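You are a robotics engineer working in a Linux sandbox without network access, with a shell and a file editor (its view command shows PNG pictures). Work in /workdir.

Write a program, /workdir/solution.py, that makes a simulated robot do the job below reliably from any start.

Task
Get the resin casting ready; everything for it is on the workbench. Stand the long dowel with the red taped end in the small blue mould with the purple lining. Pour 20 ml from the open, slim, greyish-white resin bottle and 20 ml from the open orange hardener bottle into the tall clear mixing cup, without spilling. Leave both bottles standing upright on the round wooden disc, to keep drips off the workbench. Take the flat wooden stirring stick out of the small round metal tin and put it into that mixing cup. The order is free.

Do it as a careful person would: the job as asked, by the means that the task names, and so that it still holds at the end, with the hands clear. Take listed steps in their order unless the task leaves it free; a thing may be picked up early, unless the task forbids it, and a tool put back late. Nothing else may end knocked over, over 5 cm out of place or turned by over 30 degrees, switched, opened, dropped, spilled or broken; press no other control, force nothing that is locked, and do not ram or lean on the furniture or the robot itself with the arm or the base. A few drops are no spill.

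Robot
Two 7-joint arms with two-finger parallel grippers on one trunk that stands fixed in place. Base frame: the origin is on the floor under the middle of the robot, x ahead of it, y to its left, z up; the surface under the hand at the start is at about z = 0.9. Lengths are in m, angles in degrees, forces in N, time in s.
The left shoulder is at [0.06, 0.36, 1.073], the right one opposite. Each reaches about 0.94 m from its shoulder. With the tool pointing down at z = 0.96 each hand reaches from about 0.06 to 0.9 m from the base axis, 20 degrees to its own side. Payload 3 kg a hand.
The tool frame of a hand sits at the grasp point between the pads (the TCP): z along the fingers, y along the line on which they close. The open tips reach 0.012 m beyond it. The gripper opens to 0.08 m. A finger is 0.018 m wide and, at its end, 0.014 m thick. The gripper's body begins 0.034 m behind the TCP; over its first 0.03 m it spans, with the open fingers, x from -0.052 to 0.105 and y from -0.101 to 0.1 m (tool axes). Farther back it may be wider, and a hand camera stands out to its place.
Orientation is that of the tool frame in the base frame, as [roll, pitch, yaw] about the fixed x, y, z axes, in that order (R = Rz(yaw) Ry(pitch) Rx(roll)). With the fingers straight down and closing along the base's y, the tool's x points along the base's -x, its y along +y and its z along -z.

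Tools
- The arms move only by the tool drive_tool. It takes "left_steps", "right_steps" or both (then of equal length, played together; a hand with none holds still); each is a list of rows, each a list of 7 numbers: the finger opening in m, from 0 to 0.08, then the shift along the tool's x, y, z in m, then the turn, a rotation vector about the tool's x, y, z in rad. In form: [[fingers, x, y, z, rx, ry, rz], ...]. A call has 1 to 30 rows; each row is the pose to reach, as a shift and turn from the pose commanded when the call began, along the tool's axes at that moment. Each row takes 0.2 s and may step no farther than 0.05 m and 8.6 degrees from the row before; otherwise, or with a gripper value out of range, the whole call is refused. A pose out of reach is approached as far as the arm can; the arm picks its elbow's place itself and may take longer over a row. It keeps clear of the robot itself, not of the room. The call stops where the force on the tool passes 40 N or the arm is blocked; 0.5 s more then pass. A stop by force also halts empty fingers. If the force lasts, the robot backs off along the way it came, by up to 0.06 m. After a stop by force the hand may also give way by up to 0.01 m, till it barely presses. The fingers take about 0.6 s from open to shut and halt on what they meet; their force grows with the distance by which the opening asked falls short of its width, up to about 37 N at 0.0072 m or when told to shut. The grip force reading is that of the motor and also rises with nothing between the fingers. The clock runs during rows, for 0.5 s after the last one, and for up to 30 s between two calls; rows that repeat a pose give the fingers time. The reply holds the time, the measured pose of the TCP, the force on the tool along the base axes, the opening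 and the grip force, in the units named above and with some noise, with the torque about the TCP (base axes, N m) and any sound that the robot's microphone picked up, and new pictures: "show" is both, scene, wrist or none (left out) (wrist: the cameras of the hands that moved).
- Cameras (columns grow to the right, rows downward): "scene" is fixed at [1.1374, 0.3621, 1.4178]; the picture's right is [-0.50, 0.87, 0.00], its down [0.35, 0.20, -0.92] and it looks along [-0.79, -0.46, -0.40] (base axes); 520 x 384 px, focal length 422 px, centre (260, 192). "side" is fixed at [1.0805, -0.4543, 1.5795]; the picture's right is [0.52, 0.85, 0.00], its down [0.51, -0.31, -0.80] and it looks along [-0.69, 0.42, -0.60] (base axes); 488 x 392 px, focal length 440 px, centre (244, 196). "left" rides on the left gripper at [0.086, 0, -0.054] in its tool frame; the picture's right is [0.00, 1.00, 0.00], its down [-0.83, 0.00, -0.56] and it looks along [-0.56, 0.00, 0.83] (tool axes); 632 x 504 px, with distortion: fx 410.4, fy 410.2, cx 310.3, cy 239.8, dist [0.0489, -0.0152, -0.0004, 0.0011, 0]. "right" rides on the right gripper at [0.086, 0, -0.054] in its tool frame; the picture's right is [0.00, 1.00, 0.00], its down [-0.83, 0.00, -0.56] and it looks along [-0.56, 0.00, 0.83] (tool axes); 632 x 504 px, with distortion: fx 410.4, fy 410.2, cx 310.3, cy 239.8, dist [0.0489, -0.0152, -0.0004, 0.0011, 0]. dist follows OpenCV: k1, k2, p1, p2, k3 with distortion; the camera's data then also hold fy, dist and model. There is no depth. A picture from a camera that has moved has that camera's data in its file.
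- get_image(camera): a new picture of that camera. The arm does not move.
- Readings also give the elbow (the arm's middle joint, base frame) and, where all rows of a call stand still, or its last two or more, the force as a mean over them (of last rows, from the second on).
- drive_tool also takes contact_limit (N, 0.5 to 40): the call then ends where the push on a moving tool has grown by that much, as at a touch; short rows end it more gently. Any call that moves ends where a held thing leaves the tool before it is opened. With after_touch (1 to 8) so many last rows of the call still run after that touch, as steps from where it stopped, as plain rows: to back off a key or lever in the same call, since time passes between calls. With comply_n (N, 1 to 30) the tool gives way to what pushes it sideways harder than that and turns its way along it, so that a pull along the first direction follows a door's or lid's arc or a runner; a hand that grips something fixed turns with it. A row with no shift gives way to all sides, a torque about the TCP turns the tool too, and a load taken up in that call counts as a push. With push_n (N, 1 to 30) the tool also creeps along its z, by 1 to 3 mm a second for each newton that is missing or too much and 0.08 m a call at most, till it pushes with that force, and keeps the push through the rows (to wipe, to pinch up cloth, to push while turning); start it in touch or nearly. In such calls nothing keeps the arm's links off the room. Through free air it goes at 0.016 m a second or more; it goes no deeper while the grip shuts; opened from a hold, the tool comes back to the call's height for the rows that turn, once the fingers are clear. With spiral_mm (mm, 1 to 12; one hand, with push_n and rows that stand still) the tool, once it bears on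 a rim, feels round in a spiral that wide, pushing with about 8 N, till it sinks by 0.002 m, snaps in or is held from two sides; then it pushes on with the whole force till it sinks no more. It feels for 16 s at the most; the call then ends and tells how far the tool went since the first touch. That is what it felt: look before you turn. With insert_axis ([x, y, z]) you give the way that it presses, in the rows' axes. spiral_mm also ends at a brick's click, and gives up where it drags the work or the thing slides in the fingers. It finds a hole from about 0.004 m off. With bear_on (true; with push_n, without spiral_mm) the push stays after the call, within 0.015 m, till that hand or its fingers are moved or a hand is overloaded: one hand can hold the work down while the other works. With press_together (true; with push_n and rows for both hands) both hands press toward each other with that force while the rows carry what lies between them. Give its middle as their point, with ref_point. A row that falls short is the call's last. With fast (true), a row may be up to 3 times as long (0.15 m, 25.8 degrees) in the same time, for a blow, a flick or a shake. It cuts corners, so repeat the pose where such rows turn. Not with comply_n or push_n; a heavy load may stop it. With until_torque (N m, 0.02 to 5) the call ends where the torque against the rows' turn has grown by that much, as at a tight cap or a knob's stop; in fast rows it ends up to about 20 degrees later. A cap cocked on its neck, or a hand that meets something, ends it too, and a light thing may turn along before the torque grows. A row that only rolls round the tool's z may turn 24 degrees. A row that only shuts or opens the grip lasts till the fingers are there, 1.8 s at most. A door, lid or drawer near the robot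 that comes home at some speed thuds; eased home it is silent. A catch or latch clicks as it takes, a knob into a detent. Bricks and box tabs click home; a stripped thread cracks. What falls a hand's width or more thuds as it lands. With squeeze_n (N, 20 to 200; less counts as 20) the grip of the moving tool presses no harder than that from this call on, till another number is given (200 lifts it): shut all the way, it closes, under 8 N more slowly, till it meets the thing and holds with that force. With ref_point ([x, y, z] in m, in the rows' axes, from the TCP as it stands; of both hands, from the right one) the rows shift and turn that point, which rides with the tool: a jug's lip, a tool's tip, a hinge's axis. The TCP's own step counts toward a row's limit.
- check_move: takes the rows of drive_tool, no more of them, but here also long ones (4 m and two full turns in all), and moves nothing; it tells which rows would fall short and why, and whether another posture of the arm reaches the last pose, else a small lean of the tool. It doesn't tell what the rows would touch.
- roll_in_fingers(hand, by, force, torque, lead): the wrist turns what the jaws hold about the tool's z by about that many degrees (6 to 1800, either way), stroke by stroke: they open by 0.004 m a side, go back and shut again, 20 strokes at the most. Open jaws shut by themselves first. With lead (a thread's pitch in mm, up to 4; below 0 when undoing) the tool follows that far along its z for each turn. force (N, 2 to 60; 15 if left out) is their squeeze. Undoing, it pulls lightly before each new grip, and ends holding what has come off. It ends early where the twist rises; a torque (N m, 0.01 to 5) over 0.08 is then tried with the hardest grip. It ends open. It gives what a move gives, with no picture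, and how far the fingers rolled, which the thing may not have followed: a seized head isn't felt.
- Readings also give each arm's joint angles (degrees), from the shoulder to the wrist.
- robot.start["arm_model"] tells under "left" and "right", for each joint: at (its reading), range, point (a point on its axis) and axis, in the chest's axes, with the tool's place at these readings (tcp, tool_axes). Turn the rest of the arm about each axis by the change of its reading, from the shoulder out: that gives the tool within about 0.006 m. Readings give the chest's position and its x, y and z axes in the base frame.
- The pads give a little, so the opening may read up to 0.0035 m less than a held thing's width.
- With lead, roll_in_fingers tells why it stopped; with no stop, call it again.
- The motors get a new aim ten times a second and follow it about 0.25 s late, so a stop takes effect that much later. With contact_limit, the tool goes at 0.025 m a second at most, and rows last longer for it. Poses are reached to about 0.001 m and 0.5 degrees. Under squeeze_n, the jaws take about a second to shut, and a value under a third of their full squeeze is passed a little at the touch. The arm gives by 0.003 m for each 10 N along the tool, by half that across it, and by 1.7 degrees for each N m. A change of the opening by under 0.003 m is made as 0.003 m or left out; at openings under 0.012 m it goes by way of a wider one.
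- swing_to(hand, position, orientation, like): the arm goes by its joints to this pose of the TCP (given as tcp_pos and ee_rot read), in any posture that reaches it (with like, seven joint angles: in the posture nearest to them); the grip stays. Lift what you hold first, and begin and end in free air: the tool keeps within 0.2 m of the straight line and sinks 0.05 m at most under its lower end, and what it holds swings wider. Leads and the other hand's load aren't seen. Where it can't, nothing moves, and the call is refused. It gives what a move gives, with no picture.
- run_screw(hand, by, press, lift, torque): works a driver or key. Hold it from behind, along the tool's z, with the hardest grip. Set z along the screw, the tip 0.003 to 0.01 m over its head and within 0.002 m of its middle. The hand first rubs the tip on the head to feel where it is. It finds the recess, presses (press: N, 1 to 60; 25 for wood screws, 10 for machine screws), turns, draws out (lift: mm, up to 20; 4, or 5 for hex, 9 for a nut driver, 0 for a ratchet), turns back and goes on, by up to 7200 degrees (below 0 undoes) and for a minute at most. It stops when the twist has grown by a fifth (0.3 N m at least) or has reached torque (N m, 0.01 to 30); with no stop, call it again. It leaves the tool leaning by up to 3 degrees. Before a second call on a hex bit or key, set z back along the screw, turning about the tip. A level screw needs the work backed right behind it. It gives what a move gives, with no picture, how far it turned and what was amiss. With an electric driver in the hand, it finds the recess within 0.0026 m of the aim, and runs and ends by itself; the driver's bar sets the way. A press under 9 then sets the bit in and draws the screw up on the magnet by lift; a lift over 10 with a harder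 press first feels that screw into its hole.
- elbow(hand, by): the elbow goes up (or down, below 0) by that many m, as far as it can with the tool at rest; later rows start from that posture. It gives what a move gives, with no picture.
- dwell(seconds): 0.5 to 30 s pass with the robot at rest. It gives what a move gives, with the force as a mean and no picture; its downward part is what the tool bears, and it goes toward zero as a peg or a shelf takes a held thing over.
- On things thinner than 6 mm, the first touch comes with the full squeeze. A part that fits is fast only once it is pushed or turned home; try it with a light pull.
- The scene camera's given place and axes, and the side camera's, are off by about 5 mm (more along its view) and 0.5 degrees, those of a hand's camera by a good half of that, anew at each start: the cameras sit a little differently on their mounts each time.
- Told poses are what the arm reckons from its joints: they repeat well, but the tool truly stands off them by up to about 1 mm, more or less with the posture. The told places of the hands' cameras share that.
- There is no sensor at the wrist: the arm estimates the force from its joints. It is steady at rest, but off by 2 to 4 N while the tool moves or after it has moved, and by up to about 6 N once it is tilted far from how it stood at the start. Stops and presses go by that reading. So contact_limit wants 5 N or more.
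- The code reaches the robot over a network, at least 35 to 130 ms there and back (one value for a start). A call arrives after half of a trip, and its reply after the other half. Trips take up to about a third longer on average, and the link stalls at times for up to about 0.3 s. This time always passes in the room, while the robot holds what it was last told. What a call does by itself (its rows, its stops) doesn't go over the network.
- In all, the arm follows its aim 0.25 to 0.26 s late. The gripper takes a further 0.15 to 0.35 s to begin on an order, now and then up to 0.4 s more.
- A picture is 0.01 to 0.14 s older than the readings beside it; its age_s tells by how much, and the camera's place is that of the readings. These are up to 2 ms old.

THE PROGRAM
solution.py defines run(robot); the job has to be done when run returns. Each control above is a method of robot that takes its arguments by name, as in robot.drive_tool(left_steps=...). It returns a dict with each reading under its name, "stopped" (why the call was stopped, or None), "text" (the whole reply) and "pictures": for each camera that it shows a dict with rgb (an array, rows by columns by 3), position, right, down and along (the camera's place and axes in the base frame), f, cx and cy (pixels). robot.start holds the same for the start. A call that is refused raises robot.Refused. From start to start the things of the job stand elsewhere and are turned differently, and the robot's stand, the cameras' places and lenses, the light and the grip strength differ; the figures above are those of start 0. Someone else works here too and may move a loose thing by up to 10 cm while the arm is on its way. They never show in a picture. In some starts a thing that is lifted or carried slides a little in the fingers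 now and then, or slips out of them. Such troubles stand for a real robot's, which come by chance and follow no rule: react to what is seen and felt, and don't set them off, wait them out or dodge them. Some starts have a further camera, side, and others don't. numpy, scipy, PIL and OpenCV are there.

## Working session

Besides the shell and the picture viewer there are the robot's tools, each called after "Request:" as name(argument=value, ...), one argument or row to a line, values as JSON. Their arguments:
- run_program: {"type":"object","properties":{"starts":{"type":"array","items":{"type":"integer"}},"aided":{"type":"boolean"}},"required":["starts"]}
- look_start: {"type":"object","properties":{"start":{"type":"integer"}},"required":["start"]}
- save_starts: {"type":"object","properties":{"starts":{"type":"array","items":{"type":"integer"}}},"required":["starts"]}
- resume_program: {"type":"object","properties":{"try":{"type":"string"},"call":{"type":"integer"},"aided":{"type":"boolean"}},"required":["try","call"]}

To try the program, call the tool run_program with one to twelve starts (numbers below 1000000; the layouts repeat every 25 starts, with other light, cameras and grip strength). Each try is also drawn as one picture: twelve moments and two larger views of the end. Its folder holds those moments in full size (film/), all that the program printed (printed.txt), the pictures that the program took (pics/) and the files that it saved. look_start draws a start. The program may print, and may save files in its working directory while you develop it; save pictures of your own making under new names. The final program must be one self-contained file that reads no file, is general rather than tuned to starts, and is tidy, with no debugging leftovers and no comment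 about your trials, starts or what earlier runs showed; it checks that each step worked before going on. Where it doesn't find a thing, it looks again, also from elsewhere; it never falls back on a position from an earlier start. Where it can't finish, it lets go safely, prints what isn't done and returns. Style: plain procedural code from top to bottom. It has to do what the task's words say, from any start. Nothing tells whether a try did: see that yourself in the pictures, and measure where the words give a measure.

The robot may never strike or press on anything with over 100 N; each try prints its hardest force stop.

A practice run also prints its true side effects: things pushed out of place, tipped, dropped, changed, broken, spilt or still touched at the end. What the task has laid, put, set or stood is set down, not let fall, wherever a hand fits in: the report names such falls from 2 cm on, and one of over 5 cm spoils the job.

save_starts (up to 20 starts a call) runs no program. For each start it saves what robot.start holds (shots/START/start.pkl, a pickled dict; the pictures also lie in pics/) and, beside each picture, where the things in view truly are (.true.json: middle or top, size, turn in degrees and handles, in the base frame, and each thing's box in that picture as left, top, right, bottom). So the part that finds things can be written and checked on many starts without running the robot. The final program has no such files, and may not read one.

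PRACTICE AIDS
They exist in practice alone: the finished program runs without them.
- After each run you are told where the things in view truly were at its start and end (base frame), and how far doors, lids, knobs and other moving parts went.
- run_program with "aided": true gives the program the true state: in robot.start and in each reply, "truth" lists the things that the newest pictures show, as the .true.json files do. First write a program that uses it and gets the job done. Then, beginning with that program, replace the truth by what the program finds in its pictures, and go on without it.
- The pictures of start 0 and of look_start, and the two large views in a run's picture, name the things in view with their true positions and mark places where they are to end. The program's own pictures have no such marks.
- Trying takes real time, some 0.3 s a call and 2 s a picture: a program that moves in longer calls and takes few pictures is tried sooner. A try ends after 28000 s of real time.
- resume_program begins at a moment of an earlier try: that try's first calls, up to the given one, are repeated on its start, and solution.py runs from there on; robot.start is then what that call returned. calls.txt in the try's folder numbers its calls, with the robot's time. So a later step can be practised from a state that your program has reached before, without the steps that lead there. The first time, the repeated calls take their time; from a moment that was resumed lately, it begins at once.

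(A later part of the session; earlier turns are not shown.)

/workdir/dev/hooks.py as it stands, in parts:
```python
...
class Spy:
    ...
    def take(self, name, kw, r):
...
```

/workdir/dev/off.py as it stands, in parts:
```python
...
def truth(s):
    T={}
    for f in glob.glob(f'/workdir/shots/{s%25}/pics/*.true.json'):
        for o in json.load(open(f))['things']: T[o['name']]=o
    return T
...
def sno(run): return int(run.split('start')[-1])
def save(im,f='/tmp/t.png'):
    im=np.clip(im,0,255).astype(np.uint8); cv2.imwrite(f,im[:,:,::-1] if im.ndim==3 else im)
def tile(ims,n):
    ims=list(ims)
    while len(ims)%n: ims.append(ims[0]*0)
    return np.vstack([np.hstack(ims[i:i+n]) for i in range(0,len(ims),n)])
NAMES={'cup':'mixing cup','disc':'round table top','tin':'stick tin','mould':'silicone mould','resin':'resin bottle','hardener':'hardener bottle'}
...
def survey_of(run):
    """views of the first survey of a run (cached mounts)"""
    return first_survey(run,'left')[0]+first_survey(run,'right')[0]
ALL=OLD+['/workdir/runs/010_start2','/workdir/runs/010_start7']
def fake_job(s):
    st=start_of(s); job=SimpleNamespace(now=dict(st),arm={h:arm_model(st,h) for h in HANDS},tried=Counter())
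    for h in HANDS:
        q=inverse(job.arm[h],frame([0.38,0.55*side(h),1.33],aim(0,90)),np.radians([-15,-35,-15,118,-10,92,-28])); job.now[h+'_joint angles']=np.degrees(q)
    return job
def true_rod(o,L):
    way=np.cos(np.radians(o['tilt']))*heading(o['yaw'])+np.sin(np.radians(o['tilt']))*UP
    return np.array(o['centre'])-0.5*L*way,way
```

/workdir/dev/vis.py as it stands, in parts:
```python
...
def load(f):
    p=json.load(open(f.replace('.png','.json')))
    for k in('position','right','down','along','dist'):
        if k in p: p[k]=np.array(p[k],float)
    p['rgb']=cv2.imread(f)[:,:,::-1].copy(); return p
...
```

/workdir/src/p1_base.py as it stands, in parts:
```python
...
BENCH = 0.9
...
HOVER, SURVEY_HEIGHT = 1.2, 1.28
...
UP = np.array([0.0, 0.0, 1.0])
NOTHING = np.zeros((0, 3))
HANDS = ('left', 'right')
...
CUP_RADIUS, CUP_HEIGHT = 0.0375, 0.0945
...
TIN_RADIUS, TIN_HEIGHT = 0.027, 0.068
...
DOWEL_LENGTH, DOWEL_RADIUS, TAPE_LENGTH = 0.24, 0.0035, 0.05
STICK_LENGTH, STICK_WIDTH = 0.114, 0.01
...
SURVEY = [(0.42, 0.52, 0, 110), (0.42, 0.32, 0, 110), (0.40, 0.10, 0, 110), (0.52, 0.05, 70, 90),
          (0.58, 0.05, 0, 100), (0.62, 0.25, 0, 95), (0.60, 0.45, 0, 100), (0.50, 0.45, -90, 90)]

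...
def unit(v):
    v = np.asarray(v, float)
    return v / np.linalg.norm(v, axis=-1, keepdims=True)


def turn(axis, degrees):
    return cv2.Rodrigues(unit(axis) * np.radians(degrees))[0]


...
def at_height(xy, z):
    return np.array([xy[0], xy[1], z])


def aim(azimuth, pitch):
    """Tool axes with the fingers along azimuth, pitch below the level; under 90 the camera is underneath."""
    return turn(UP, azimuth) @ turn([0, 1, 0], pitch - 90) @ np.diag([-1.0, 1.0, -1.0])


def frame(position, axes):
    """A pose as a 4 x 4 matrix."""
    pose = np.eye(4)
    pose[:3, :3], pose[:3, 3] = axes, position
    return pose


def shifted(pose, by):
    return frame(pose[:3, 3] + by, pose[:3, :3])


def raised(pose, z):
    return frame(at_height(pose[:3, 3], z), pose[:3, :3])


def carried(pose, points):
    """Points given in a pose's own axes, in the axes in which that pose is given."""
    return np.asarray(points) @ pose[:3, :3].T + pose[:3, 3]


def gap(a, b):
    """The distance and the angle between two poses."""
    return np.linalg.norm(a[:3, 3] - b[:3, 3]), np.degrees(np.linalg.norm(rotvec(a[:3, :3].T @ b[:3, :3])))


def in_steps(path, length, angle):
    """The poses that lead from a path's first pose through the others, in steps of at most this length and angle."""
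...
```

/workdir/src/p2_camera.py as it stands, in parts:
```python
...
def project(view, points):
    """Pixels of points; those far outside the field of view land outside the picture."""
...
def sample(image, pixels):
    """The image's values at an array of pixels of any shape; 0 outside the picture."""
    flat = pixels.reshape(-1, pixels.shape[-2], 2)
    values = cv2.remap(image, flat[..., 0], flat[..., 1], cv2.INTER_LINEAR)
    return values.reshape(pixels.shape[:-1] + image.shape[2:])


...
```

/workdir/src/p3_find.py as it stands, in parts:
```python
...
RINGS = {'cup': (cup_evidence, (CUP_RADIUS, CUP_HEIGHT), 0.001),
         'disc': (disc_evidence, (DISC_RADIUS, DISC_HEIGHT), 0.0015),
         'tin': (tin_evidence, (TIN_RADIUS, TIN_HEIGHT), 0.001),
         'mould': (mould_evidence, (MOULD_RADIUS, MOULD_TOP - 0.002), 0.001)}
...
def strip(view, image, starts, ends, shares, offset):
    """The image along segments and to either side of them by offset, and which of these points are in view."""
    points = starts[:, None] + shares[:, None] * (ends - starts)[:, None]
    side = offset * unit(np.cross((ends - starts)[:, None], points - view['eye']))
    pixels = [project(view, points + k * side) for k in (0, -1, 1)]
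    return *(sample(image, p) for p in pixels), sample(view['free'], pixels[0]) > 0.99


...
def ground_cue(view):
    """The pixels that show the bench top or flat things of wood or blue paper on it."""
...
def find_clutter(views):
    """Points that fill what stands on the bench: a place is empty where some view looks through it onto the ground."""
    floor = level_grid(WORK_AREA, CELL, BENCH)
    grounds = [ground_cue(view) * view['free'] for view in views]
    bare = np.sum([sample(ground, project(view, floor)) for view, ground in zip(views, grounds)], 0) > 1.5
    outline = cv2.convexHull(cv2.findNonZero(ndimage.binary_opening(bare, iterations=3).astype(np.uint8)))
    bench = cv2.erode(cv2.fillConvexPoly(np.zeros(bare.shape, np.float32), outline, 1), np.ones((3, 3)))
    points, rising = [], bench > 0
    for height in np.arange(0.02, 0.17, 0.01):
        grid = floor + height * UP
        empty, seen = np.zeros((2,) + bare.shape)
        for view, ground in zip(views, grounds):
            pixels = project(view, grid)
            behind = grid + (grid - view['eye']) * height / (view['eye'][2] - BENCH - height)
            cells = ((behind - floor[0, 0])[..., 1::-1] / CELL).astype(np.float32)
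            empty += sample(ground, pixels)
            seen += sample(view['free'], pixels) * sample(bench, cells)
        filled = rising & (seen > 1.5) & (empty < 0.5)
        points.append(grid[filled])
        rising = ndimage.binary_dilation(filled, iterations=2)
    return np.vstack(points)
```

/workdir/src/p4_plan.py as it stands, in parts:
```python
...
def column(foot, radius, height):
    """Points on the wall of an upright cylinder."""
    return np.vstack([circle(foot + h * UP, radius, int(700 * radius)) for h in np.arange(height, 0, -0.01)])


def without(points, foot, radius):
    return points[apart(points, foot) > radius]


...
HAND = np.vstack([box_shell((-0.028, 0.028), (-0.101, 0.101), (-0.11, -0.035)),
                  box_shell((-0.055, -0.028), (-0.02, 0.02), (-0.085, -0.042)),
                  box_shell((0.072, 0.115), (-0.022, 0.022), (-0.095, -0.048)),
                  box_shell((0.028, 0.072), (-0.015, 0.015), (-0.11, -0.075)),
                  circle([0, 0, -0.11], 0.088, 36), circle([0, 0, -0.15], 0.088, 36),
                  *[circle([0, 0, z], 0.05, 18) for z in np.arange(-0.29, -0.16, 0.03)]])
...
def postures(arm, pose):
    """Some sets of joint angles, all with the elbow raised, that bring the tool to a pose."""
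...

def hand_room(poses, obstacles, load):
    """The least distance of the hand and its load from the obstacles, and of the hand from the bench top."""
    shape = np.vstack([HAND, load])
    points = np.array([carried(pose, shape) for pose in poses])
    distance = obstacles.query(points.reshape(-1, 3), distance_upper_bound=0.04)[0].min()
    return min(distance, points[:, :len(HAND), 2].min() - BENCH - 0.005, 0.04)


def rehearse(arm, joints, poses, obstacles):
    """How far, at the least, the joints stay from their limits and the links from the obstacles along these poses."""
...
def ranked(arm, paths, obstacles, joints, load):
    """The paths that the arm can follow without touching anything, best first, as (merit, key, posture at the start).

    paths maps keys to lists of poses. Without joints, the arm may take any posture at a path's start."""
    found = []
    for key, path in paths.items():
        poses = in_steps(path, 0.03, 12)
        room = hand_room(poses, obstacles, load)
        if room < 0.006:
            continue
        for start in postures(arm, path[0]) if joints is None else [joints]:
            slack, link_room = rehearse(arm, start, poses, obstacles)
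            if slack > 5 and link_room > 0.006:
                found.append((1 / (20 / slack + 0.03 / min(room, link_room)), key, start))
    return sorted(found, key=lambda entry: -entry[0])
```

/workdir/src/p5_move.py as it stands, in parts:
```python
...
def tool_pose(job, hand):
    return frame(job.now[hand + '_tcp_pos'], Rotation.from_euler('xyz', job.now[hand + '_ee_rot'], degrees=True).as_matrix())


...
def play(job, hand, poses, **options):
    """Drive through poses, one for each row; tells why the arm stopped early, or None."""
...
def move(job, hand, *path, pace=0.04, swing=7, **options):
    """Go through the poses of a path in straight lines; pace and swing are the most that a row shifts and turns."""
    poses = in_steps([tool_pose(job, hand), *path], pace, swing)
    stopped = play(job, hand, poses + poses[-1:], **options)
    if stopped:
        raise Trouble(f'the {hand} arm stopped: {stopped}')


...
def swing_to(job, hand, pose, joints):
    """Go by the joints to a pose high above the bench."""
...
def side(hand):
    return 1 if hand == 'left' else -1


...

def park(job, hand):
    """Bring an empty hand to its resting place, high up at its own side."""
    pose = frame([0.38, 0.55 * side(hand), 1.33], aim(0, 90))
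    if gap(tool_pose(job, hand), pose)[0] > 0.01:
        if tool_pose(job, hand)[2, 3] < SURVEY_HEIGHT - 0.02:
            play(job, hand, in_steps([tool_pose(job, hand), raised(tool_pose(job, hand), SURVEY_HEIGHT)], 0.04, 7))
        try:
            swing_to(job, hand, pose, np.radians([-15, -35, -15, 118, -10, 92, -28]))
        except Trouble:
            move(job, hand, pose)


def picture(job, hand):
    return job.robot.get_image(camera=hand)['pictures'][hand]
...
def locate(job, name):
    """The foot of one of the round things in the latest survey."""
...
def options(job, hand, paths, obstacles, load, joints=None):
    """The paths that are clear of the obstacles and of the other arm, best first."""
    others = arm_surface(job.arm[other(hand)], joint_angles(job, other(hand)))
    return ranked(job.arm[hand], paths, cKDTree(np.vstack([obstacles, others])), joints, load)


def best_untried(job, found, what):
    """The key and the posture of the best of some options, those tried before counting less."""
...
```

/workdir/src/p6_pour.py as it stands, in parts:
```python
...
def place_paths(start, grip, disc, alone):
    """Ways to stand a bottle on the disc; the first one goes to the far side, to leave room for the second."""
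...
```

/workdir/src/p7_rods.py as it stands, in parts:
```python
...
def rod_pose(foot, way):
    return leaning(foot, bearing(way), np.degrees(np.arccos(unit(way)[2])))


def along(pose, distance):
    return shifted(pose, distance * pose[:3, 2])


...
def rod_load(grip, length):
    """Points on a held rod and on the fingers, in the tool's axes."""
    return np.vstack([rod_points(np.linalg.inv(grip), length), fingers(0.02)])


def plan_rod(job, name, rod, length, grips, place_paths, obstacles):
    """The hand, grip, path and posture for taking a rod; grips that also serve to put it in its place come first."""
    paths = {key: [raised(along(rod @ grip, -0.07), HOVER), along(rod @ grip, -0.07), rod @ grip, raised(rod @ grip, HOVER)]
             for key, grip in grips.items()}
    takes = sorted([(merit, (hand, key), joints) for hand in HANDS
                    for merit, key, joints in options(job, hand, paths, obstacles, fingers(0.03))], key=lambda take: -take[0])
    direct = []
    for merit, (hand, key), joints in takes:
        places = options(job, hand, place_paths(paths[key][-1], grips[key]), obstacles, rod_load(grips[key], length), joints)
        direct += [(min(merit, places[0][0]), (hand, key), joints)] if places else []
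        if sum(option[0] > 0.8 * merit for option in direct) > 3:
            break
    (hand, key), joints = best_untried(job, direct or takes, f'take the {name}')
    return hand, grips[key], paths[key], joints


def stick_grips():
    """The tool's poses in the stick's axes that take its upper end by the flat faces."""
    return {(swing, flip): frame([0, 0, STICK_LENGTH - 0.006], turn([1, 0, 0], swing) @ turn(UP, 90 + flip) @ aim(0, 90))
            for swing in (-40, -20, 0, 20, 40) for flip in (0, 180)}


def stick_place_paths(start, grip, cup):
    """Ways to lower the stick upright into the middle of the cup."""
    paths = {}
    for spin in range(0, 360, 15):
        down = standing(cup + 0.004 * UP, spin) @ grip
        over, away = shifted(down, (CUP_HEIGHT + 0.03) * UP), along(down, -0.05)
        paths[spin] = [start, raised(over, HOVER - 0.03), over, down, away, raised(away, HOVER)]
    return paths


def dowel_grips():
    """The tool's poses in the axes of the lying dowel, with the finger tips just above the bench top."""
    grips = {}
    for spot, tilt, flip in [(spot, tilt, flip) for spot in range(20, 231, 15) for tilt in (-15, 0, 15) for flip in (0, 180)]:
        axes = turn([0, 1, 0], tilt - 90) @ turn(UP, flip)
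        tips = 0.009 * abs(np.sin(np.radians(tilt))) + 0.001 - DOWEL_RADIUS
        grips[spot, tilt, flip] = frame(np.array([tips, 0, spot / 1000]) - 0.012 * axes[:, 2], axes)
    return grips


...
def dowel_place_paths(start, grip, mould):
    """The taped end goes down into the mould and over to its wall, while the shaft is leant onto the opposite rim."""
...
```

```bash
cd /workdir; cat > /tmp/b.py <<'E'
exec(open('/workdir/dev/off.py').read())
for o in json.load(open('/workdir/shots/13/pics/000_scene.true.json'))['things']: print(o['name'],o['centre'],o['size'])
V=survey_of('/workdir/runs/008_start13'); ims=[]
for v in V:
    p=project(v,np.array([0.79,0.09,0.97]))
    if -30<p[0]<660 and -30<p[1]<530:
        g=ground_cue(v)*v['free']; im=v['rgb'].astype(float); im[g>0.5]=im[g>0.5]*0.6+[0,90,0]; ims.append(cv2.resize(im,None,fx=0.6,fy=0.6))
print(len(ims)); save(tile(ims,4))
E
python3 /tmp/b.py 2>&1 | tail -30
```

```text
taped dowel [0.327, 0.476, 0.903] [0.24, 0.007, 0.007]
silicone mould [0.397, 0.104, 0.931] [0.048, 0.048, 0.038]
resin bottle [0.465, -0.177, 0.96] [0.042, 0.042, 0.12]
mixing cup [0.737, -0.038, 0.947] [0.074, 0.073, 0.095]
round table top [0.386, -0.384, 0.909] [0.22, 0.22, 0.018]
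hardener bottle [0.62, -0.269, 0.96] [0.042, 0.042, 0.12]
stirring stick [0.571, 0.231, 0.954] [0.114, 0.01, 0.002]
Traceback (most recent call last):
  File "/tmp/b.py", line 2, in <module>
    for o in json.load(open('/workdir/shots/13/pics/000_scene.true.json'))['things']: print(o['name'],o['centre'],o['size'])
                                                                                                                  ~^^^^^^^^
KeyError: 'size'
```

View /tmp/t.png

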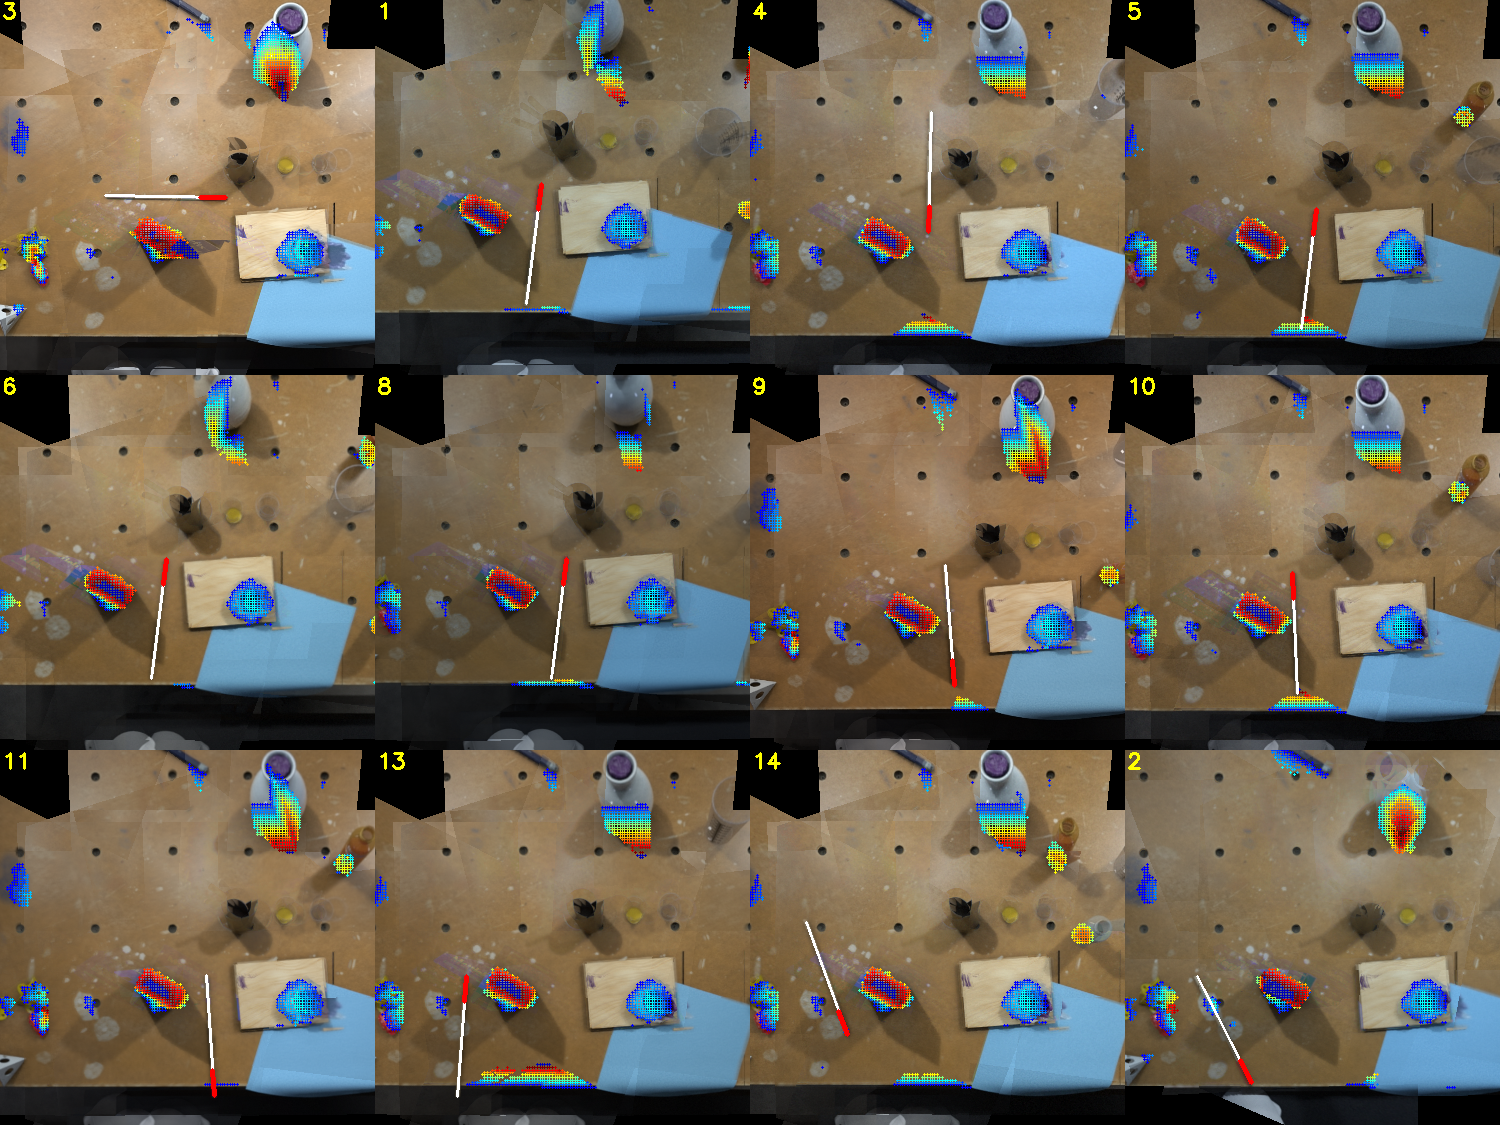

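```bash
cd /workdir; sed -i "2s/.*/for n,o in truth(13).items(): print(n,o.get('centre'),o.get('size'))/" /tmp/b.py; python3 /tmp/b.py 2>&1 | tail -30
```

```text
taped dowel [0.327, 0.476, 0.903] [0.24, 0.007, 0.007]
silicone mould [0.397, 0.104, 0.931] [0.048, 0.048, 0.038]
resin bottle [0.465, -0.177, 0.96] [0.042, 0.042, 0.12]
mixing cup [0.737, -0.038, 0.947] [0.074, 0.073, 0.095]
round table top [0.386, -0.384, 0.909] [0.22, 0.22, 0.018]
hardener bottle [0.62, -0.269, 0.96] [0.042, 0.042, 0.12]
stirring stick [0.571, 0.231, 0.954] [0.114, 0.01, 0.002]
resin box lid [0.424, 0.379, 1.042] None
putty plug [0.77, 0.145, 1.007] [0.035, 0.034, 0.026]
stick tin [0.56, 0.22, 0.934] [0.054, 0.054, 0.068]
measuring cup [0.574, 0.064, 0.916] [0.042, 0.042, 0.032]
putty scrap [0.636, -0.194, 0.901] [0.02, 0.007, 0.002]
resin box [0.423, 0.38, 0.963] [0.088, 0.046, 0.127]
vase [0.77, 0.145, 0.96] [0.1, 0.098, 0.119]
bottle cap [0.7, -0.3, 0.908] [0.027, 0.027, 0.016]
6
```

View /tmp/t.png

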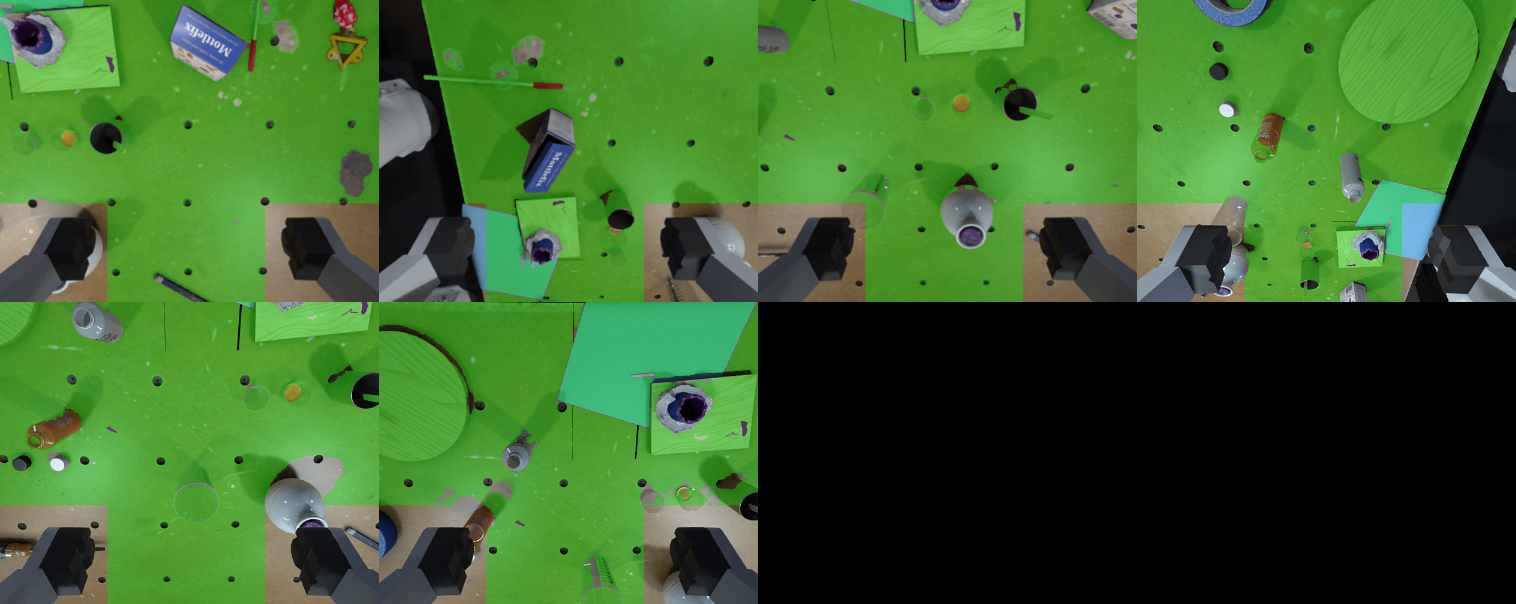

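```bash
cd /workdir; cat > dev/ed.py <<'E'
def sub(f,a,b,n=1):
    f='/workdir/src/'+[x for x in __import__('os').listdir('/workdir/src') if x.startswith(f)][0]
    s=open(f).read(); assert s.count(a)>=1,(f,a); open(f,'w').write(s.replace(a,b) if n==0 else s.replace(a,b,n))
def redef(f,name,text):
    """replace top-level def name by text"""
    import re
    f='/workdir/src/'+[x for x in __import__('os').listdir('/workdir/src') if x.startswith(f)][0]
    s=open(f).read(); m=re.search(r'^def '+name+r'\(.*?(?=^\S|\Z)',s[s.index('def '+name+'('):].replace('\n','\n',1),re.S|re.M)
    i=s.index('\ndef '+name+'(')+1; j=s.index('\n',i)+1
    m=re.search(r'^\S',s[j:],re.M); k=j+m.start() if m else len(s)
    text=text.strip('\n')
    open(f,'w').write(s[:i]+(text+('\n\n\n' if m else '\n') if text else '')+s[k:])
E
python3 - <<'E'
exec(open('/workdir/dev/ed.py').read())
sub('p1',"(0.58, 0.05, 0, 100), (0.62, 0.25, 0, 95), (0.60, 0.45, 0, 100)","(0.58, 0.05, 0, 90), (0.60, 0.25, 0, 90), (0.58, 0.45, 0, 90)")
redef('p3','ground_cue','''
def ground_cues(view):
    """Masks of the pixels that show the bench top's wood, and of those that show it or blue paper on it."""
    red, yellow, light = view['red'], view['yellow'], view['light']
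    wood = (np.abs(red - 0.01) < 0.14) & (np.abs(yellow - 0.06) < 0.24) & (light > -0.9)
    glare = (np.abs(red) < 0.12) & (yellow > -0.24) & (yellow < 0) & (light > 0.1)
    paper = (np.abs(red + 0.52) < 0.1) & (np.abs(yellow + 0.47) < 0.1) & (light > -0.4)
    return [cv2.morphologyEx(mask.astype(np.float32), cv2.MORPH_OPEN, np.ones((7, 7))) * view['free']
            for mask in (wood | glare, wood | glare | paper)]
''')
sub('p3',"    grounds = [ground_cue(view) * view['free'] for view in views]\n    bare = np.sum([sample(ground, project(view, floor)) for view, ground in zip(views, grounds)], 0) > 1.5","    woods, grounds = zip(*[ground_cues(view) for view in views])\n    bare = np.sum([sample(wood, project(view, floor)) for view, wood in zip(views, woods)], 0) > 1.5")
sub('p3',"np.ones((3, 3)))\n    points, rising","np.ones((5, 5)))\n    points, rising")
sub('p3',"(seen > 1.5) & (empty < 0.5)","(seen > (0.5 if points else 1.5)) & (empty < 0.5)")
sub('p5','def park(job, hand):','''def hovering(job, hand, pose, z):
    """A pose moved to height z and drawn into the arm's easy reach."""
    shoulder = at_height(job.arm[hand].points[0], z)
    offset = at_height(pose[:3, 3], z) - shoulder
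    return frame(shoulder + unit(offset) * np.clip(np.linalg.norm(offset), 0.33, 0.62), pose[:3, :3])


def park(job, hand):''')
redef('p5','park','''
def park(job, hand):
    """Bring an empty hand to its resting place, high up at its own side."""
    rest, pose = frame([0.38, 0.55 * side(hand), 1.33], aim(0, 90)), tool_pose(job, hand)
    if pose[2, 3] < SURVEY_HEIGHT - 0.02:
        path = [pose, raised(pose, max(pose[2, 3], HOVER - 0.06)), hovering(job, hand, pose, SURVEY_HEIGHT)]
        play(job, hand, in_steps(path, 0.04, 7))
    if gap(pose, rest)[0] > 0.01:
        try:
            swing_to(job, hand, rest, np.radians([-15, -35, -15, 118, -10, 92, -28]))
        except Trouble:
            move(job, hand, rest)
''')
redef('p7','plan_rod','''
def rod_grab_path(job, hand, grasp):
    """The way down to a grasp along the fingers, and straight up from it."""
    near, lifted = along(grasp, -0.06), shifted(grasp, 0.08 * UP)
    return [hovering(job, hand, near, HOVER), shifted(near, 0.04 * UP), near, grasp, lifted, hovering(job, hand, lifted, HOVER)]


def plan_rod(job, name, rod, length, grips, place_paths, obstacles):
    """The hand, grip, path and posture for taking a rod; grips that also serve to put it in its place come first."""
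    paths = {hand: {key: rod_grab_path(job, hand, rod @ grip) for key, grip in grips.items()} for hand in HANDS}
    takes = sorted([(merit, (hand, key), joints) for hand in HANDS
                    for merit, key, joints in options(job, hand, paths[hand], obstacles, NOTHING)], key=lambda take: -take[0])
    direct = []
    for merit, (hand, key), joints in takes:
        grip = grips[key]
        places = options(job, hand, place_paths(paths[hand][key][-1], grip), obstacles, rod_load(grip, length), joints)
        direct += [(min(merit, places[0][0]), (hand, key), joints)] if places else []
        if sum(option[0] > 0.7 * merit for option in direct) > 3:
            break
    #DEV
    note(job, 'takes', len(takes), [(round(float(m), 2), k) for m, k, q in takes[:1]], 'direct', len(direct))
    #END
    (hand, key), joints = best_untried(job, direct or takes, f'take the {name}')
    return hand, grips[key], paths[hand][key], joints
''')
sub('p7',"[start, raised(over, HOVER - 0.03), over, down, away, raised(away, HOVER)]","[start, over, down, away, shifted(away, 0.05 * UP)]")
sub('p7',"for tilt in (-15, 0, 15) for flip","for tilt in (-26, -13, 0, 13, 26) for flip")
sub('p4',"if slack > 5 and","if slack > 4 and")
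E
cat > /tmp/c.py <<'E'
exec(open('/workdir/dev/off.py').read())
for run in ALL[int(sys.argv[1])::2]:
    pickle.dump(find_clutter(survey_of(run)),open(f'/workdir/dev/clutter_{sno(run)}.pkl','wb'))
E
cat > /tmp/a.py <<'E'
exec(open('/workdir/dev/off.py').read())
def note(job,*a):
    if a[0]=='choose': print('   ',*a[1:])
    else: print('   ',*a,end='')
for s in map(int,sys.argv[1:]):
    T=truth(s); job=fake_job(s); C=pickle.load(open(f'/workdir/dev/clutter_{s}.pkl','rb'))
    P={n:at_height(T[NAMES[n]]['centre'],BENCH) for n in('cup','tin','mould')}
    print('layout',s,'cup',P['cup'][:2])
    t=time.time()
    ob=np.vstack([without(C,P['tin'],0.06),column(P['tin'],TIN_RADIUS,TIN_HEIGHT),column(P['cup'],CUP_RADIUS,CUP_HEIGHT)])
    r=plan_rod(job,'stick',rod_pose(*true_rod(T['stirring stick'],STICK_LENGTH)),STICK_LENGTH,stick_grips(),lambda a,g:stick_place_paths(a,g,P['cup']),ob)
    t1=time.time()
    f,w=true_rod(T['taped dowel'],DOWEL_LENGTH); d=rod_pose(f+w*DOWEL_LENGTH,-w)
    ob=np.vstack([without(C,P['mould'],0.05),column(P['cup'],CUP_RADIUS,CUP_HEIGHT+0.015),column(P['tin'],TIN_RADIUS,TIN_HEIGHT)])
    try: r=plan_rod(job,'dowel',d,DOWEL_LENGTH,dowel_grips(),lambda a,g:dowel_place_paths(a,g,P['mould']),ob)
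    except Trouble as x: print(x)
    print('    time',round(t1-t),round(time.time()-t1))
E
export OMP_NUM_THREADS=1; (python3 /tmp/c.py 0 & python3 /tmp/c.py 1; wait); (python3 /tmp/a.py 1 2 3 4 5 6 7 > /tmp/o1 2>&1 &  python3 /tmp/a.py 8 9 10 11 13 14 > /tmp/o2 2>&1; wait); cat /tmp/o1 /tmp/o2
```

```text
layout 1 cup [ 0.609 -0.012]
    takes 13 [(0.91, ('left', (0, 0)))] direct 7    take the stick 7 [(0.39, ('left', (0, 0)))]
    takes 105 [(0.77, ('right', (230, 0, 180)))] direct 4    take the dowel 4 [(0.77, ('right', (230, 0, 180)))]
    time 5 8
layout 2 cup [ 0.59  -0.132]
    takes 19 [(0.93, ('left', (-20, 0)))] direct 8    take the stick 8 [(0.37, ('left', (-20, 0)))]
    takes 3 [(0.12, ('left', (35, -26, 180)))] direct 3    take the dowel 3 [(0.12, ('left', (35, -26, 180)))]
    time 4 7
layout 3 cup [ 0.717 -0.12 ]
    takes 12 [(0.91, ('left', (-20, 0)))] direct 0    take the stick 12 [(0.91, ('left', (-20, 0)))]
    takes 23 [(0.42, ('left', (230, -26, 180)))] direct 4    take the dowel 4 [(0.42, ('left', (230, -26, 180)))]
    time 3 7
layout 4 cup [ 0.687 -0.055]
    takes 14 [(0.84, ('left', (0, 0)))] direct 7    take the stick 7 [(0.37, ('left', (-20, 0)))]
    takes 18 [(0.5, ('left', (215, 13, 180)))] direct 4    take the dowel 4 [(0.5, ('left', (215, 13, 180)))]
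    time 4 6
layout 5 cup [ 0.565 -0.042]
    takes 14 [(0.84, ('left', (0, 0)))] direct 7    take the stick 7 [(0.39, ('left', (0, 0)))]
    takes 76 [(0.74, ('right', (185, -13, 180)))] direct 4    take the dowel 4 [(0.74, ('right', (185, -13, 180)))]
    time 3 7
layout 6 cup [ 0.636 -0.034]
    takes 13 [(0.91, ('left', (0, 0)))] direct 7    take the stick 7 [(0.37, ('left', (0, 0)))]
    takes 105 [(0.77, ('right', (230, 0, 180)))] direct 4    take the dowel 4 [(0.77, ('right', (230, 0, 180)))]
    time 4 11
layout 7 cup [ 0.69  -0.022]
    takes 20 [(0.93, ('left', (-20, 0)))] direct 12    take the stick 12 [(0.37, ('left', (-20, 0)))]
    takes 74 [(0.82, ('right', (215, 0, 180)))] direct 4    take the dowel 4 [(0.82, ('right', (215, 0, 180)))]
    time 9 9
layout 8 cup [ 0.615 -0.093]
    takes 13 [(0.9, ('left', (0, 0)))] direct 8    take the stick 8 [(0.37, ('left', (-20, 180)))]
    takes 129 [(0.9, ('right', (230, 0, 180)))] direct 4    take the dowel 4 [(0.9, ('right', (230, 0, 180)))]
    time 7 12
layout 9 cup [ 0.74  -0.106]
    takes 13 [(0.85, ('left', (0, 0)))] direct 4    take the stick 4 [(0.3, ('left', (-20, 180)))]
    takes 27 [(0.67, ('right', (35, 13, 180)))] direct 0    take the dowel 27 [(0.67, ('right', (35, 13, 180)))]
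    time 9 17
layout 10 cup [ 0.513 -0.078]
    takes 14 [(0.84, ('left', (0, 0)))] direct 7    take the stick 7 [(0.4, ('left', (0, 0)))]
    takes 28 [(0.52, ('right', (230, 0, 0)))] direct 4    take the dowel 4 [(0.52, ('right', (230, 0, 0)))]
    time 5 9
layout 11 cup [ 0.654 -0.186]
    takes 13 [(0.85, ('left', (0, 0)))] direct 5    take the stick 5 [(0.34, ('left', (-20, 180)))]
    takes 151 [(0.88, ('right', (65, 0, 180)))] direct 8    take the dowel 8 [(0.68, ('right', (35, -13, 0)))]
    time 9 21
layout 13 cup [ 0.737 -0.038]
    takes 14 [(0.84, ('left', (0, 0)))] direct 4    take the stick 4 [(0.34, ('left', (-20, 0)))]
    takes 18 [(0.19, ('left', (185, 26, 0)))] direct 4    take the dowel 4 [(0.19, ('left', (185, 26, 0)))]
    time 7 14
layout 14 cup [ 0.663 -0.102]
    takes 14 [(0.84, ('left', (0, 0)))] direct 4    take the stick 4 [(0.36, ('left', (-20, 0)))]
    takes 60 [(0.66, ('left', (215, -13, 180)))] direct 4    take the dowel 4 [(0.66, ('left', (215, -13, 180)))]
    time 5 10
```

```bash
cd /workdir; python3 - <<'E'
exec(open('/workdir/dev/ed.py').read())
redef('p4','hand_room','''
def hand_room(poses, obstacles, load):
    """The least distance of the hand from the obstacles and the bench top; what it holds needs a third of that room."""
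    points = np.array([carried(pose, np.vstack([HAND, load])) for pose in poses])
    distance = obstacles.query(points, distance_upper_bound=0.04)[0]
    distance[:, len(HAND):] = 3 * distance[:, len(HAND):] - 0.012
    return min(distance.min(), points[:, :len(HAND), 2].min() - BENCH - 0.005, 0.04)
''')
sub('p4',"what it holds needs a third of that room.","its load may come nearer to them.")
E
cat > /tmp/b.py <<'E'
exec(open('/workdir/dev/off.py').read())
for s in (3,9,11):
    T=truth(s); job=fake_job(s); C=pickle.load(open(f'/workdir/dev/clutter_{s}.pkl','rb'))
    P={n:at_height(T[NAMES[n]]['centre'],BENCH) for n in('cup','tin','mould')}
    ob=np.vstack([without(C,P['tin'],0.06),column(P['tin'],TIN_RADIUS,TIN_HEIGHT),column(P['cup'],CUP_RADIUS,CUP_HEIGHT)]); tree=cKDTree(ob)
    rod=rod_pose(*true_rod(T['stirring stick'],STICK_LENGTH)); print('layout',s)
    for key,g in stick_grips().items():
        o=f'{key}'
        for h in HANDS:
            path=rod_grab_path(job,h,rod@g); poses=in_steps(path,0.03,12)
            room=hand_room(poses,tree,NOTHING); R=[(rehearse(job.arm[h],q,poses,tree),q) for q in postures(job.arm[h],path[0])]
            R.sort(key=lambda r:-r[0][0]); o+=f' | {h} room {room:.3f} '+(f'slack {R[0][0][0]:.0f} link {R[0][0][1]:.3f}' if R else '')
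            if R and R[0][0][0]>4:
                L=[]
                for k,p in stick_place_paths(path[-1],g,P['cup']).items():
                    ps=in_steps(p,0.03,12); L.append((round(rehearse(job.arm[h],R[0][1],ps,tree)[0]),round(hand_room(ps,tree,rod_load(g,STICK_LENGTH)),3),k))
                o+=f' place {sorted(L)[::-1][:2]}'.replace('np.float64','')
        print(o)
E
python3 /tmp/b.py
```

```text
layout 3
(-40, 0) | left room 0.002 slack 30 link 0.205 place [(7, (-0.004), 0), (3, (-0.004), 345)] | right room 0.002 
(-40, 180) | left room 0.002 slack 30 link 0.195 place [(45, (-0.004), 75), (44, (-0.004), 60)] | right room 0.002 
(-20, 0) | left room 0.039 slack 61 link 0.218 place [(7, (-0.004), 90), (0, (-0.004), 345)] | right room 0.039 
(-20, 180) | left room 0.011 slack 24 link 0.216 place [(24, (-0.004), 60), (24, (-0.004), 45)] | right room 0.011 
(0, 0) | left room 0.040 slack 46 link 0.210 place [(0, (-0.004), 345), (0, (-0.004), 330)] | right room 0.040 slack 0 link 0.000
(0, 180) | left room 0.040 slack 13 link 0.207 place [(0, (-0.004), 345), (0, (-0.004), 330)] | right room 0.040 slack 0 link 0.000
(20, 0) | left room 0.008 slack 33 link 0.006 place [(23, (-0.004), 240), (23, (-0.004), 225)] | right room 0.008 slack 0 link 0.000
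(20, 180) | left room 0.035 slack 25 link -0.012 place [(20, (-0.004), 255), (20, (-0.004), 240)] | right room 0.035 slack 0 link 0.000
(40, 0) | left room 0.001 slack 24 link 0.007 place [(41, (-0.004), 240), (36, (-0.004), 255)] | right room 0.001 slack 32 link -0.019 place [(54, (-0.004), 345), (54, (-0.004), 0)]
(40, 180) | left room 0.001 slack 15 link -0.042 place [(35, (-0.004), 270), (35, (-0.004), 255)] | right room 0.001 slack 32 link -0.018 place [(46, (-0.004), 300), (46, (-0.004), 210)]
layout 9
(-40, 0) | left room 0.004 slack 30 link 0.205 place [(7, (0.008), 0), (2, (0.007), 15)] | right room 0.004 
(-40, 180) | left room 0.004 slack 30 link 0.195 place [(44, (0.005), 60), (44, (0.004), 75)] | right room 0.004 
(-20, 0) | left room 0.029 slack 61 link 0.218 place [(0, (0.029), 345), (0, (0.029), 285)] | right room 0.029 
(-20, 180) | left room 0.022 slack 24 link 0.217 place [(17, (0.028), 60), (16, (0.028), 45)] | right room 0.022 
(0, 0) | left room 0.040 slack 46 link 0.210 place [(0, (0.029), 180), (0, (0.029), 0)] | right room 0.040 slack 0 link 0.000
(0, 180) | left room 0.040 slack 13 link 0.207 place [(0, (0.029), 180), (0, (0.029), 0)] | right room 0.040 slack 0 link 0.000
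(20, 0) | left room 0.027 slack 33 link 0.007 place [(15, (0.028), 240), (15, (0.028), 225)] | right room 0.027 slack 0 link 0.000
(20, 180) | left room 0.040 slack 25 link -0.012 place [(16, (0.028), 240), (12, (0.029), 255)] | right room 0.040 slack 0 link 0.000
(40, 0) | left room 0.002 slack 24 link 0.156 place [(40, (0.005), 240), (36, (0.004), 255)] | right room 0.002 slack 32 link 0.020 place [(50, (0.008), 0), (45, (0.005), 225)]
(40, 180) | left room 0.002 slack 15 link -0.041 place [(36, (0.004), 270), (36, (0.004), 255)] | right room 0.002 slack 32 link 0.022 place [(43, (0.005), 225), (42, (0.006), 210)]
layout 11
(-40, 0) | left room 0.003 slack 29 link 0.205 place [(12, (0.007), 345), (2, (0.008), 0)] | right room 0.003 
(-40, 180) | left room 0.003 slack 30 link 0.195 place [(46, (0.005), 60), (45, (0.005), 45)] | right room 0.003 
(-20, 0) | left room 0.029 slack 61 link 0.218 place [(11, (0.029), 90), (0, (0.029), 345)] | right room 0.029 
(-20, 180) | left room 0.026 slack 24 link 0.217 place [(28, (0.028), 45), (27, (0.028), 60)] | right room 0.026 
(0, 0) | left room 0.040 slack 46 link 0.210 place [(0, (0.029), 180), (0, (0.029), 0)] | right room 0.040 slack 0 link 0.000
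(0, 180) | left room 0.040 slack 13 link 0.207 place [(0, (0.029), 180), (0, (0.029), 0)] | right room 0.040 slack 0 link 0.000
(20, 0) | left room 0.027 slack 33 link 0.007 place [(27, (0.028), 225), (26, (0.028), 240)] | right room 0.027 slack 0 link 0.000
(20, 180) | left room 0.040 slack 25 link -0.012 place [(27, (0.028), 240), (23, (0.029), 255)] | right room 0.040 slack 0 link 0.000
(40, 0) | left room 0.002 slack 24 link 0.155 place [(40, (0.005), 240), (40, (0.005), 225)] | right room 0.002 slack 32 link 0.020 place [(47, (0.001), 30), (46, (0.007), 15)]
(40, 180) | left room 0.002 slack 15 link -0.041 place [(35, (0.004), 270), (35, (0.004), 255)] | right room 0.002 slack 32 link 0.022 place [(53, (0.007), 195), (53, (0.006), 210)]
```

```bash
cd /workdir; python3 - <<'E'
exec(open('/workdir/dev/ed.py').read())
redef('p7','stick_grips','''
def stick_grips():
    """The tool's poses in the stick's axes that take its upper end by the flat faces."""
    return {(swing, flip): along(frame([0, 0, STICK_LENGTH - 0.008], turn([1, 0, 0], swing) @ aim(flip, 90)), -0.002 - 0.00015 * abs(swing))
            for swing in (-32, -16, 0, 16, 32) for flip in (90, 270)}
''')
sub('p7','def stick_grips','''def obstacles_round(job, *names):
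    """The mapped clutter, in which these holders are replaced by their bare walls."""
    points = np.vstack([job.clutter, job.dowel])
    for name in names:
        radius, height = RINGS[name][1]
        points = np.vstack([without(points, locate(job, name), radius + 0.02), column(locate(job, name), radius, height)])
    return points


def stick_grips''')
E
python3 - <<'E'
s=open('/tmp/a.py').read()
s=s.replace("    t=time.time()\n","    t=time.time(); job.found=P; job.clutter=C; job.dowel=NOTHING\n")
import re
s=re.sub(r"ob=np.vstack\(\[without\(C,P\['tin'\].*","ob=obstacles_round(job,'tin','cup')",s)
s=re.sub(r"ob=np.vstack\(\[without\(C,P\['mould'\].*","ob=obstacles_round(job,'tin','cup','mould')",s)
open('/tmp/a.py','w').write(s); open('/workdir/dev/plan_test.py','w').write(s)
E
export OMP_NUM_THREADS=1; (python3 /tmp/a.py 1 2 3 4 5 6 7 > /tmp/o1 2>&1 &  python3 /tmp/a.py 8 9 10 11 13 14 > /tmp/o2 2>&1; wait); cat /tmp/o1 /tmp/o2
```

```text
layout 1 cup [ 0.609 -0.012]
    takes 17 [(0.91, ('left', (0, 90)))] direct 4    take the stick 4 [(0.71, ('left', (-16, 90)))]
    takes 105 [(0.77, ('right', (230, 0, 180)))] direct 0    take the dowel 105 [(0.77, ('right', (230, 0, 180)))]
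    time 4 60
layout 2 cup [ 0.59  -0.132]
    takes 33 [(0.92, ('left', (-16, 90)))] direct 7    take the stick 7 [(0.7, ('left', (-16, 90)))]
    takes 3 [(0.12, ('left', (35, -26, 180)))] direct 0    take the dowel 3 [(0.12, ('left', (35, -26, 180)))]
    time 6 11
layout 3 cup [ 0.717 -0.12 ]
    takes 20 [(0.92, ('left', (-16, 90)))] direct 4    take the stick 4 [(0.39, ('left', (-16, 270)))]
    takes 23 [(0.42, ('left', (230, -26, 180)))] direct 0    take the dowel 23 [(0.42, ('left', (230, -26, 180)))]
    time 9 21
layout 4 cup [ 0.687 -0.055]
    takes 19 [(0.85, ('left', (-16, 90)))] direct 7    take the stick 7 [(0.67, ('left', (-16, 90)))]
    takes 18 [(0.5, ('left', (215, 13, 180)))] direct 0    take the dowel 18 [(0.5, ('left', (215, 13, 180)))]
    time 6 14
layout 5 cup [ 0.565 -0.042]
    takes 19 [(0.86, ('left', (-16, 90)))] direct 4    take the stick 4 [(0.75, ('left', (-16, 90)))]
    takes 76 [(0.74, ('right', (185, -13, 180)))] direct 0    take the dowel 76 [(0.74, ('right', (185, -13, 180)))]
    time 3 46
layout 6 cup [ 0.636 -0.034]
    takes 17 [(0.91, ('left', (0, 90)))] direct 4    take the stick 4 [(0.69, ('left', (-16, 90)))]
    takes 105 [(0.77, ('right', (230, 0, 180)))] direct 0    take the dowel 105 [(0.77, ('right', (230, 0, 180)))]
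    time 4 60
layout 7 cup [ 0.69  -0.022]
    takes 21 [(0.92, ('left', (-16, 90)))] direct 10    take the stick 10 [(0.68, ('left', (-16, 90)))]
    takes 74 [(0.82, ('right', (215, 0, 180)))] direct 0    take the dowel 74 [(0.82, ('right', (215, 0, 180)))]
    time 6 40
layout 8 cup [ 0.615 -0.093]
    takes 22 [(0.9, ('left', (0, 90)))] direct 6    take the stick 6 [(0.68, ('left', (-16, 90)))]
    takes 129 [(0.9, ('right', (230, 0, 180)))] direct 0    take the dowel 129 [(0.9, ('right', (230, 0, 180)))]
    time 5 73
layout 9 cup [ 0.74  -0.106]
    takes 27 [(0.87, ('left', (-16, 90)))] direct 4    take the stick 4 [(0.27, ('left', (32, 90)))]
    takes 27 [(0.67, ('right', (35, 13, 180)))] direct 0    take the dowel 27 [(0.67, ('right', (35, 13, 180)))]
    time 14 20
layout 10 cup [ 0.513 -0.078]
    takes 15 [(0.85, ('left', (-16, 90)))] direct 4    take the stick 4 [(0.76, ('left', (-16, 90)))]
    takes 28 [(0.52, ('right', (230, 0, 0)))] direct 0    take the dowel 28 [(0.52, ('right', (230, 0, 0)))]
    time 3 19
layout 11 cup [ 0.654 -0.186]
    takes 27 [(0.87, ('left', (-16, 90)))] direct 4    take the stick 4 [(0.48, ('left', (-16, 270)))]
    takes 151 [(0.88, ('right', (65, 0, 180)))] direct 0    take the dowel 151 [(0.88, ('right', (65, 0, 180)))]
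    time 10 79
layout 13 cup [ 0.737 -0.038]
    takes 19 [(0.85, ('left', (-16, 90)))] direct 4    take the stick 4 [(0.58, ('left', (-16, 90)))]
    takes 18 [(0.19, ('left', (185, 26, 0)))] direct 0    take the dowel 18 [(0.19, ('left', (185, 26, 0)))]
    time 6 20
layout 14 cup [ 0.663 -0.102]
    takes 19 [(0.85, ('left', (-16, 90)))] direct 4    take the stick 4 [(0.66, ('left', (-16, 90)))]
    takes 60 [(0.66, ('left', (215, -13, 180)))] direct 0    take the dowel 60 [(0.66, ('left', (215, -13, 180)))]
    time 4 42
```

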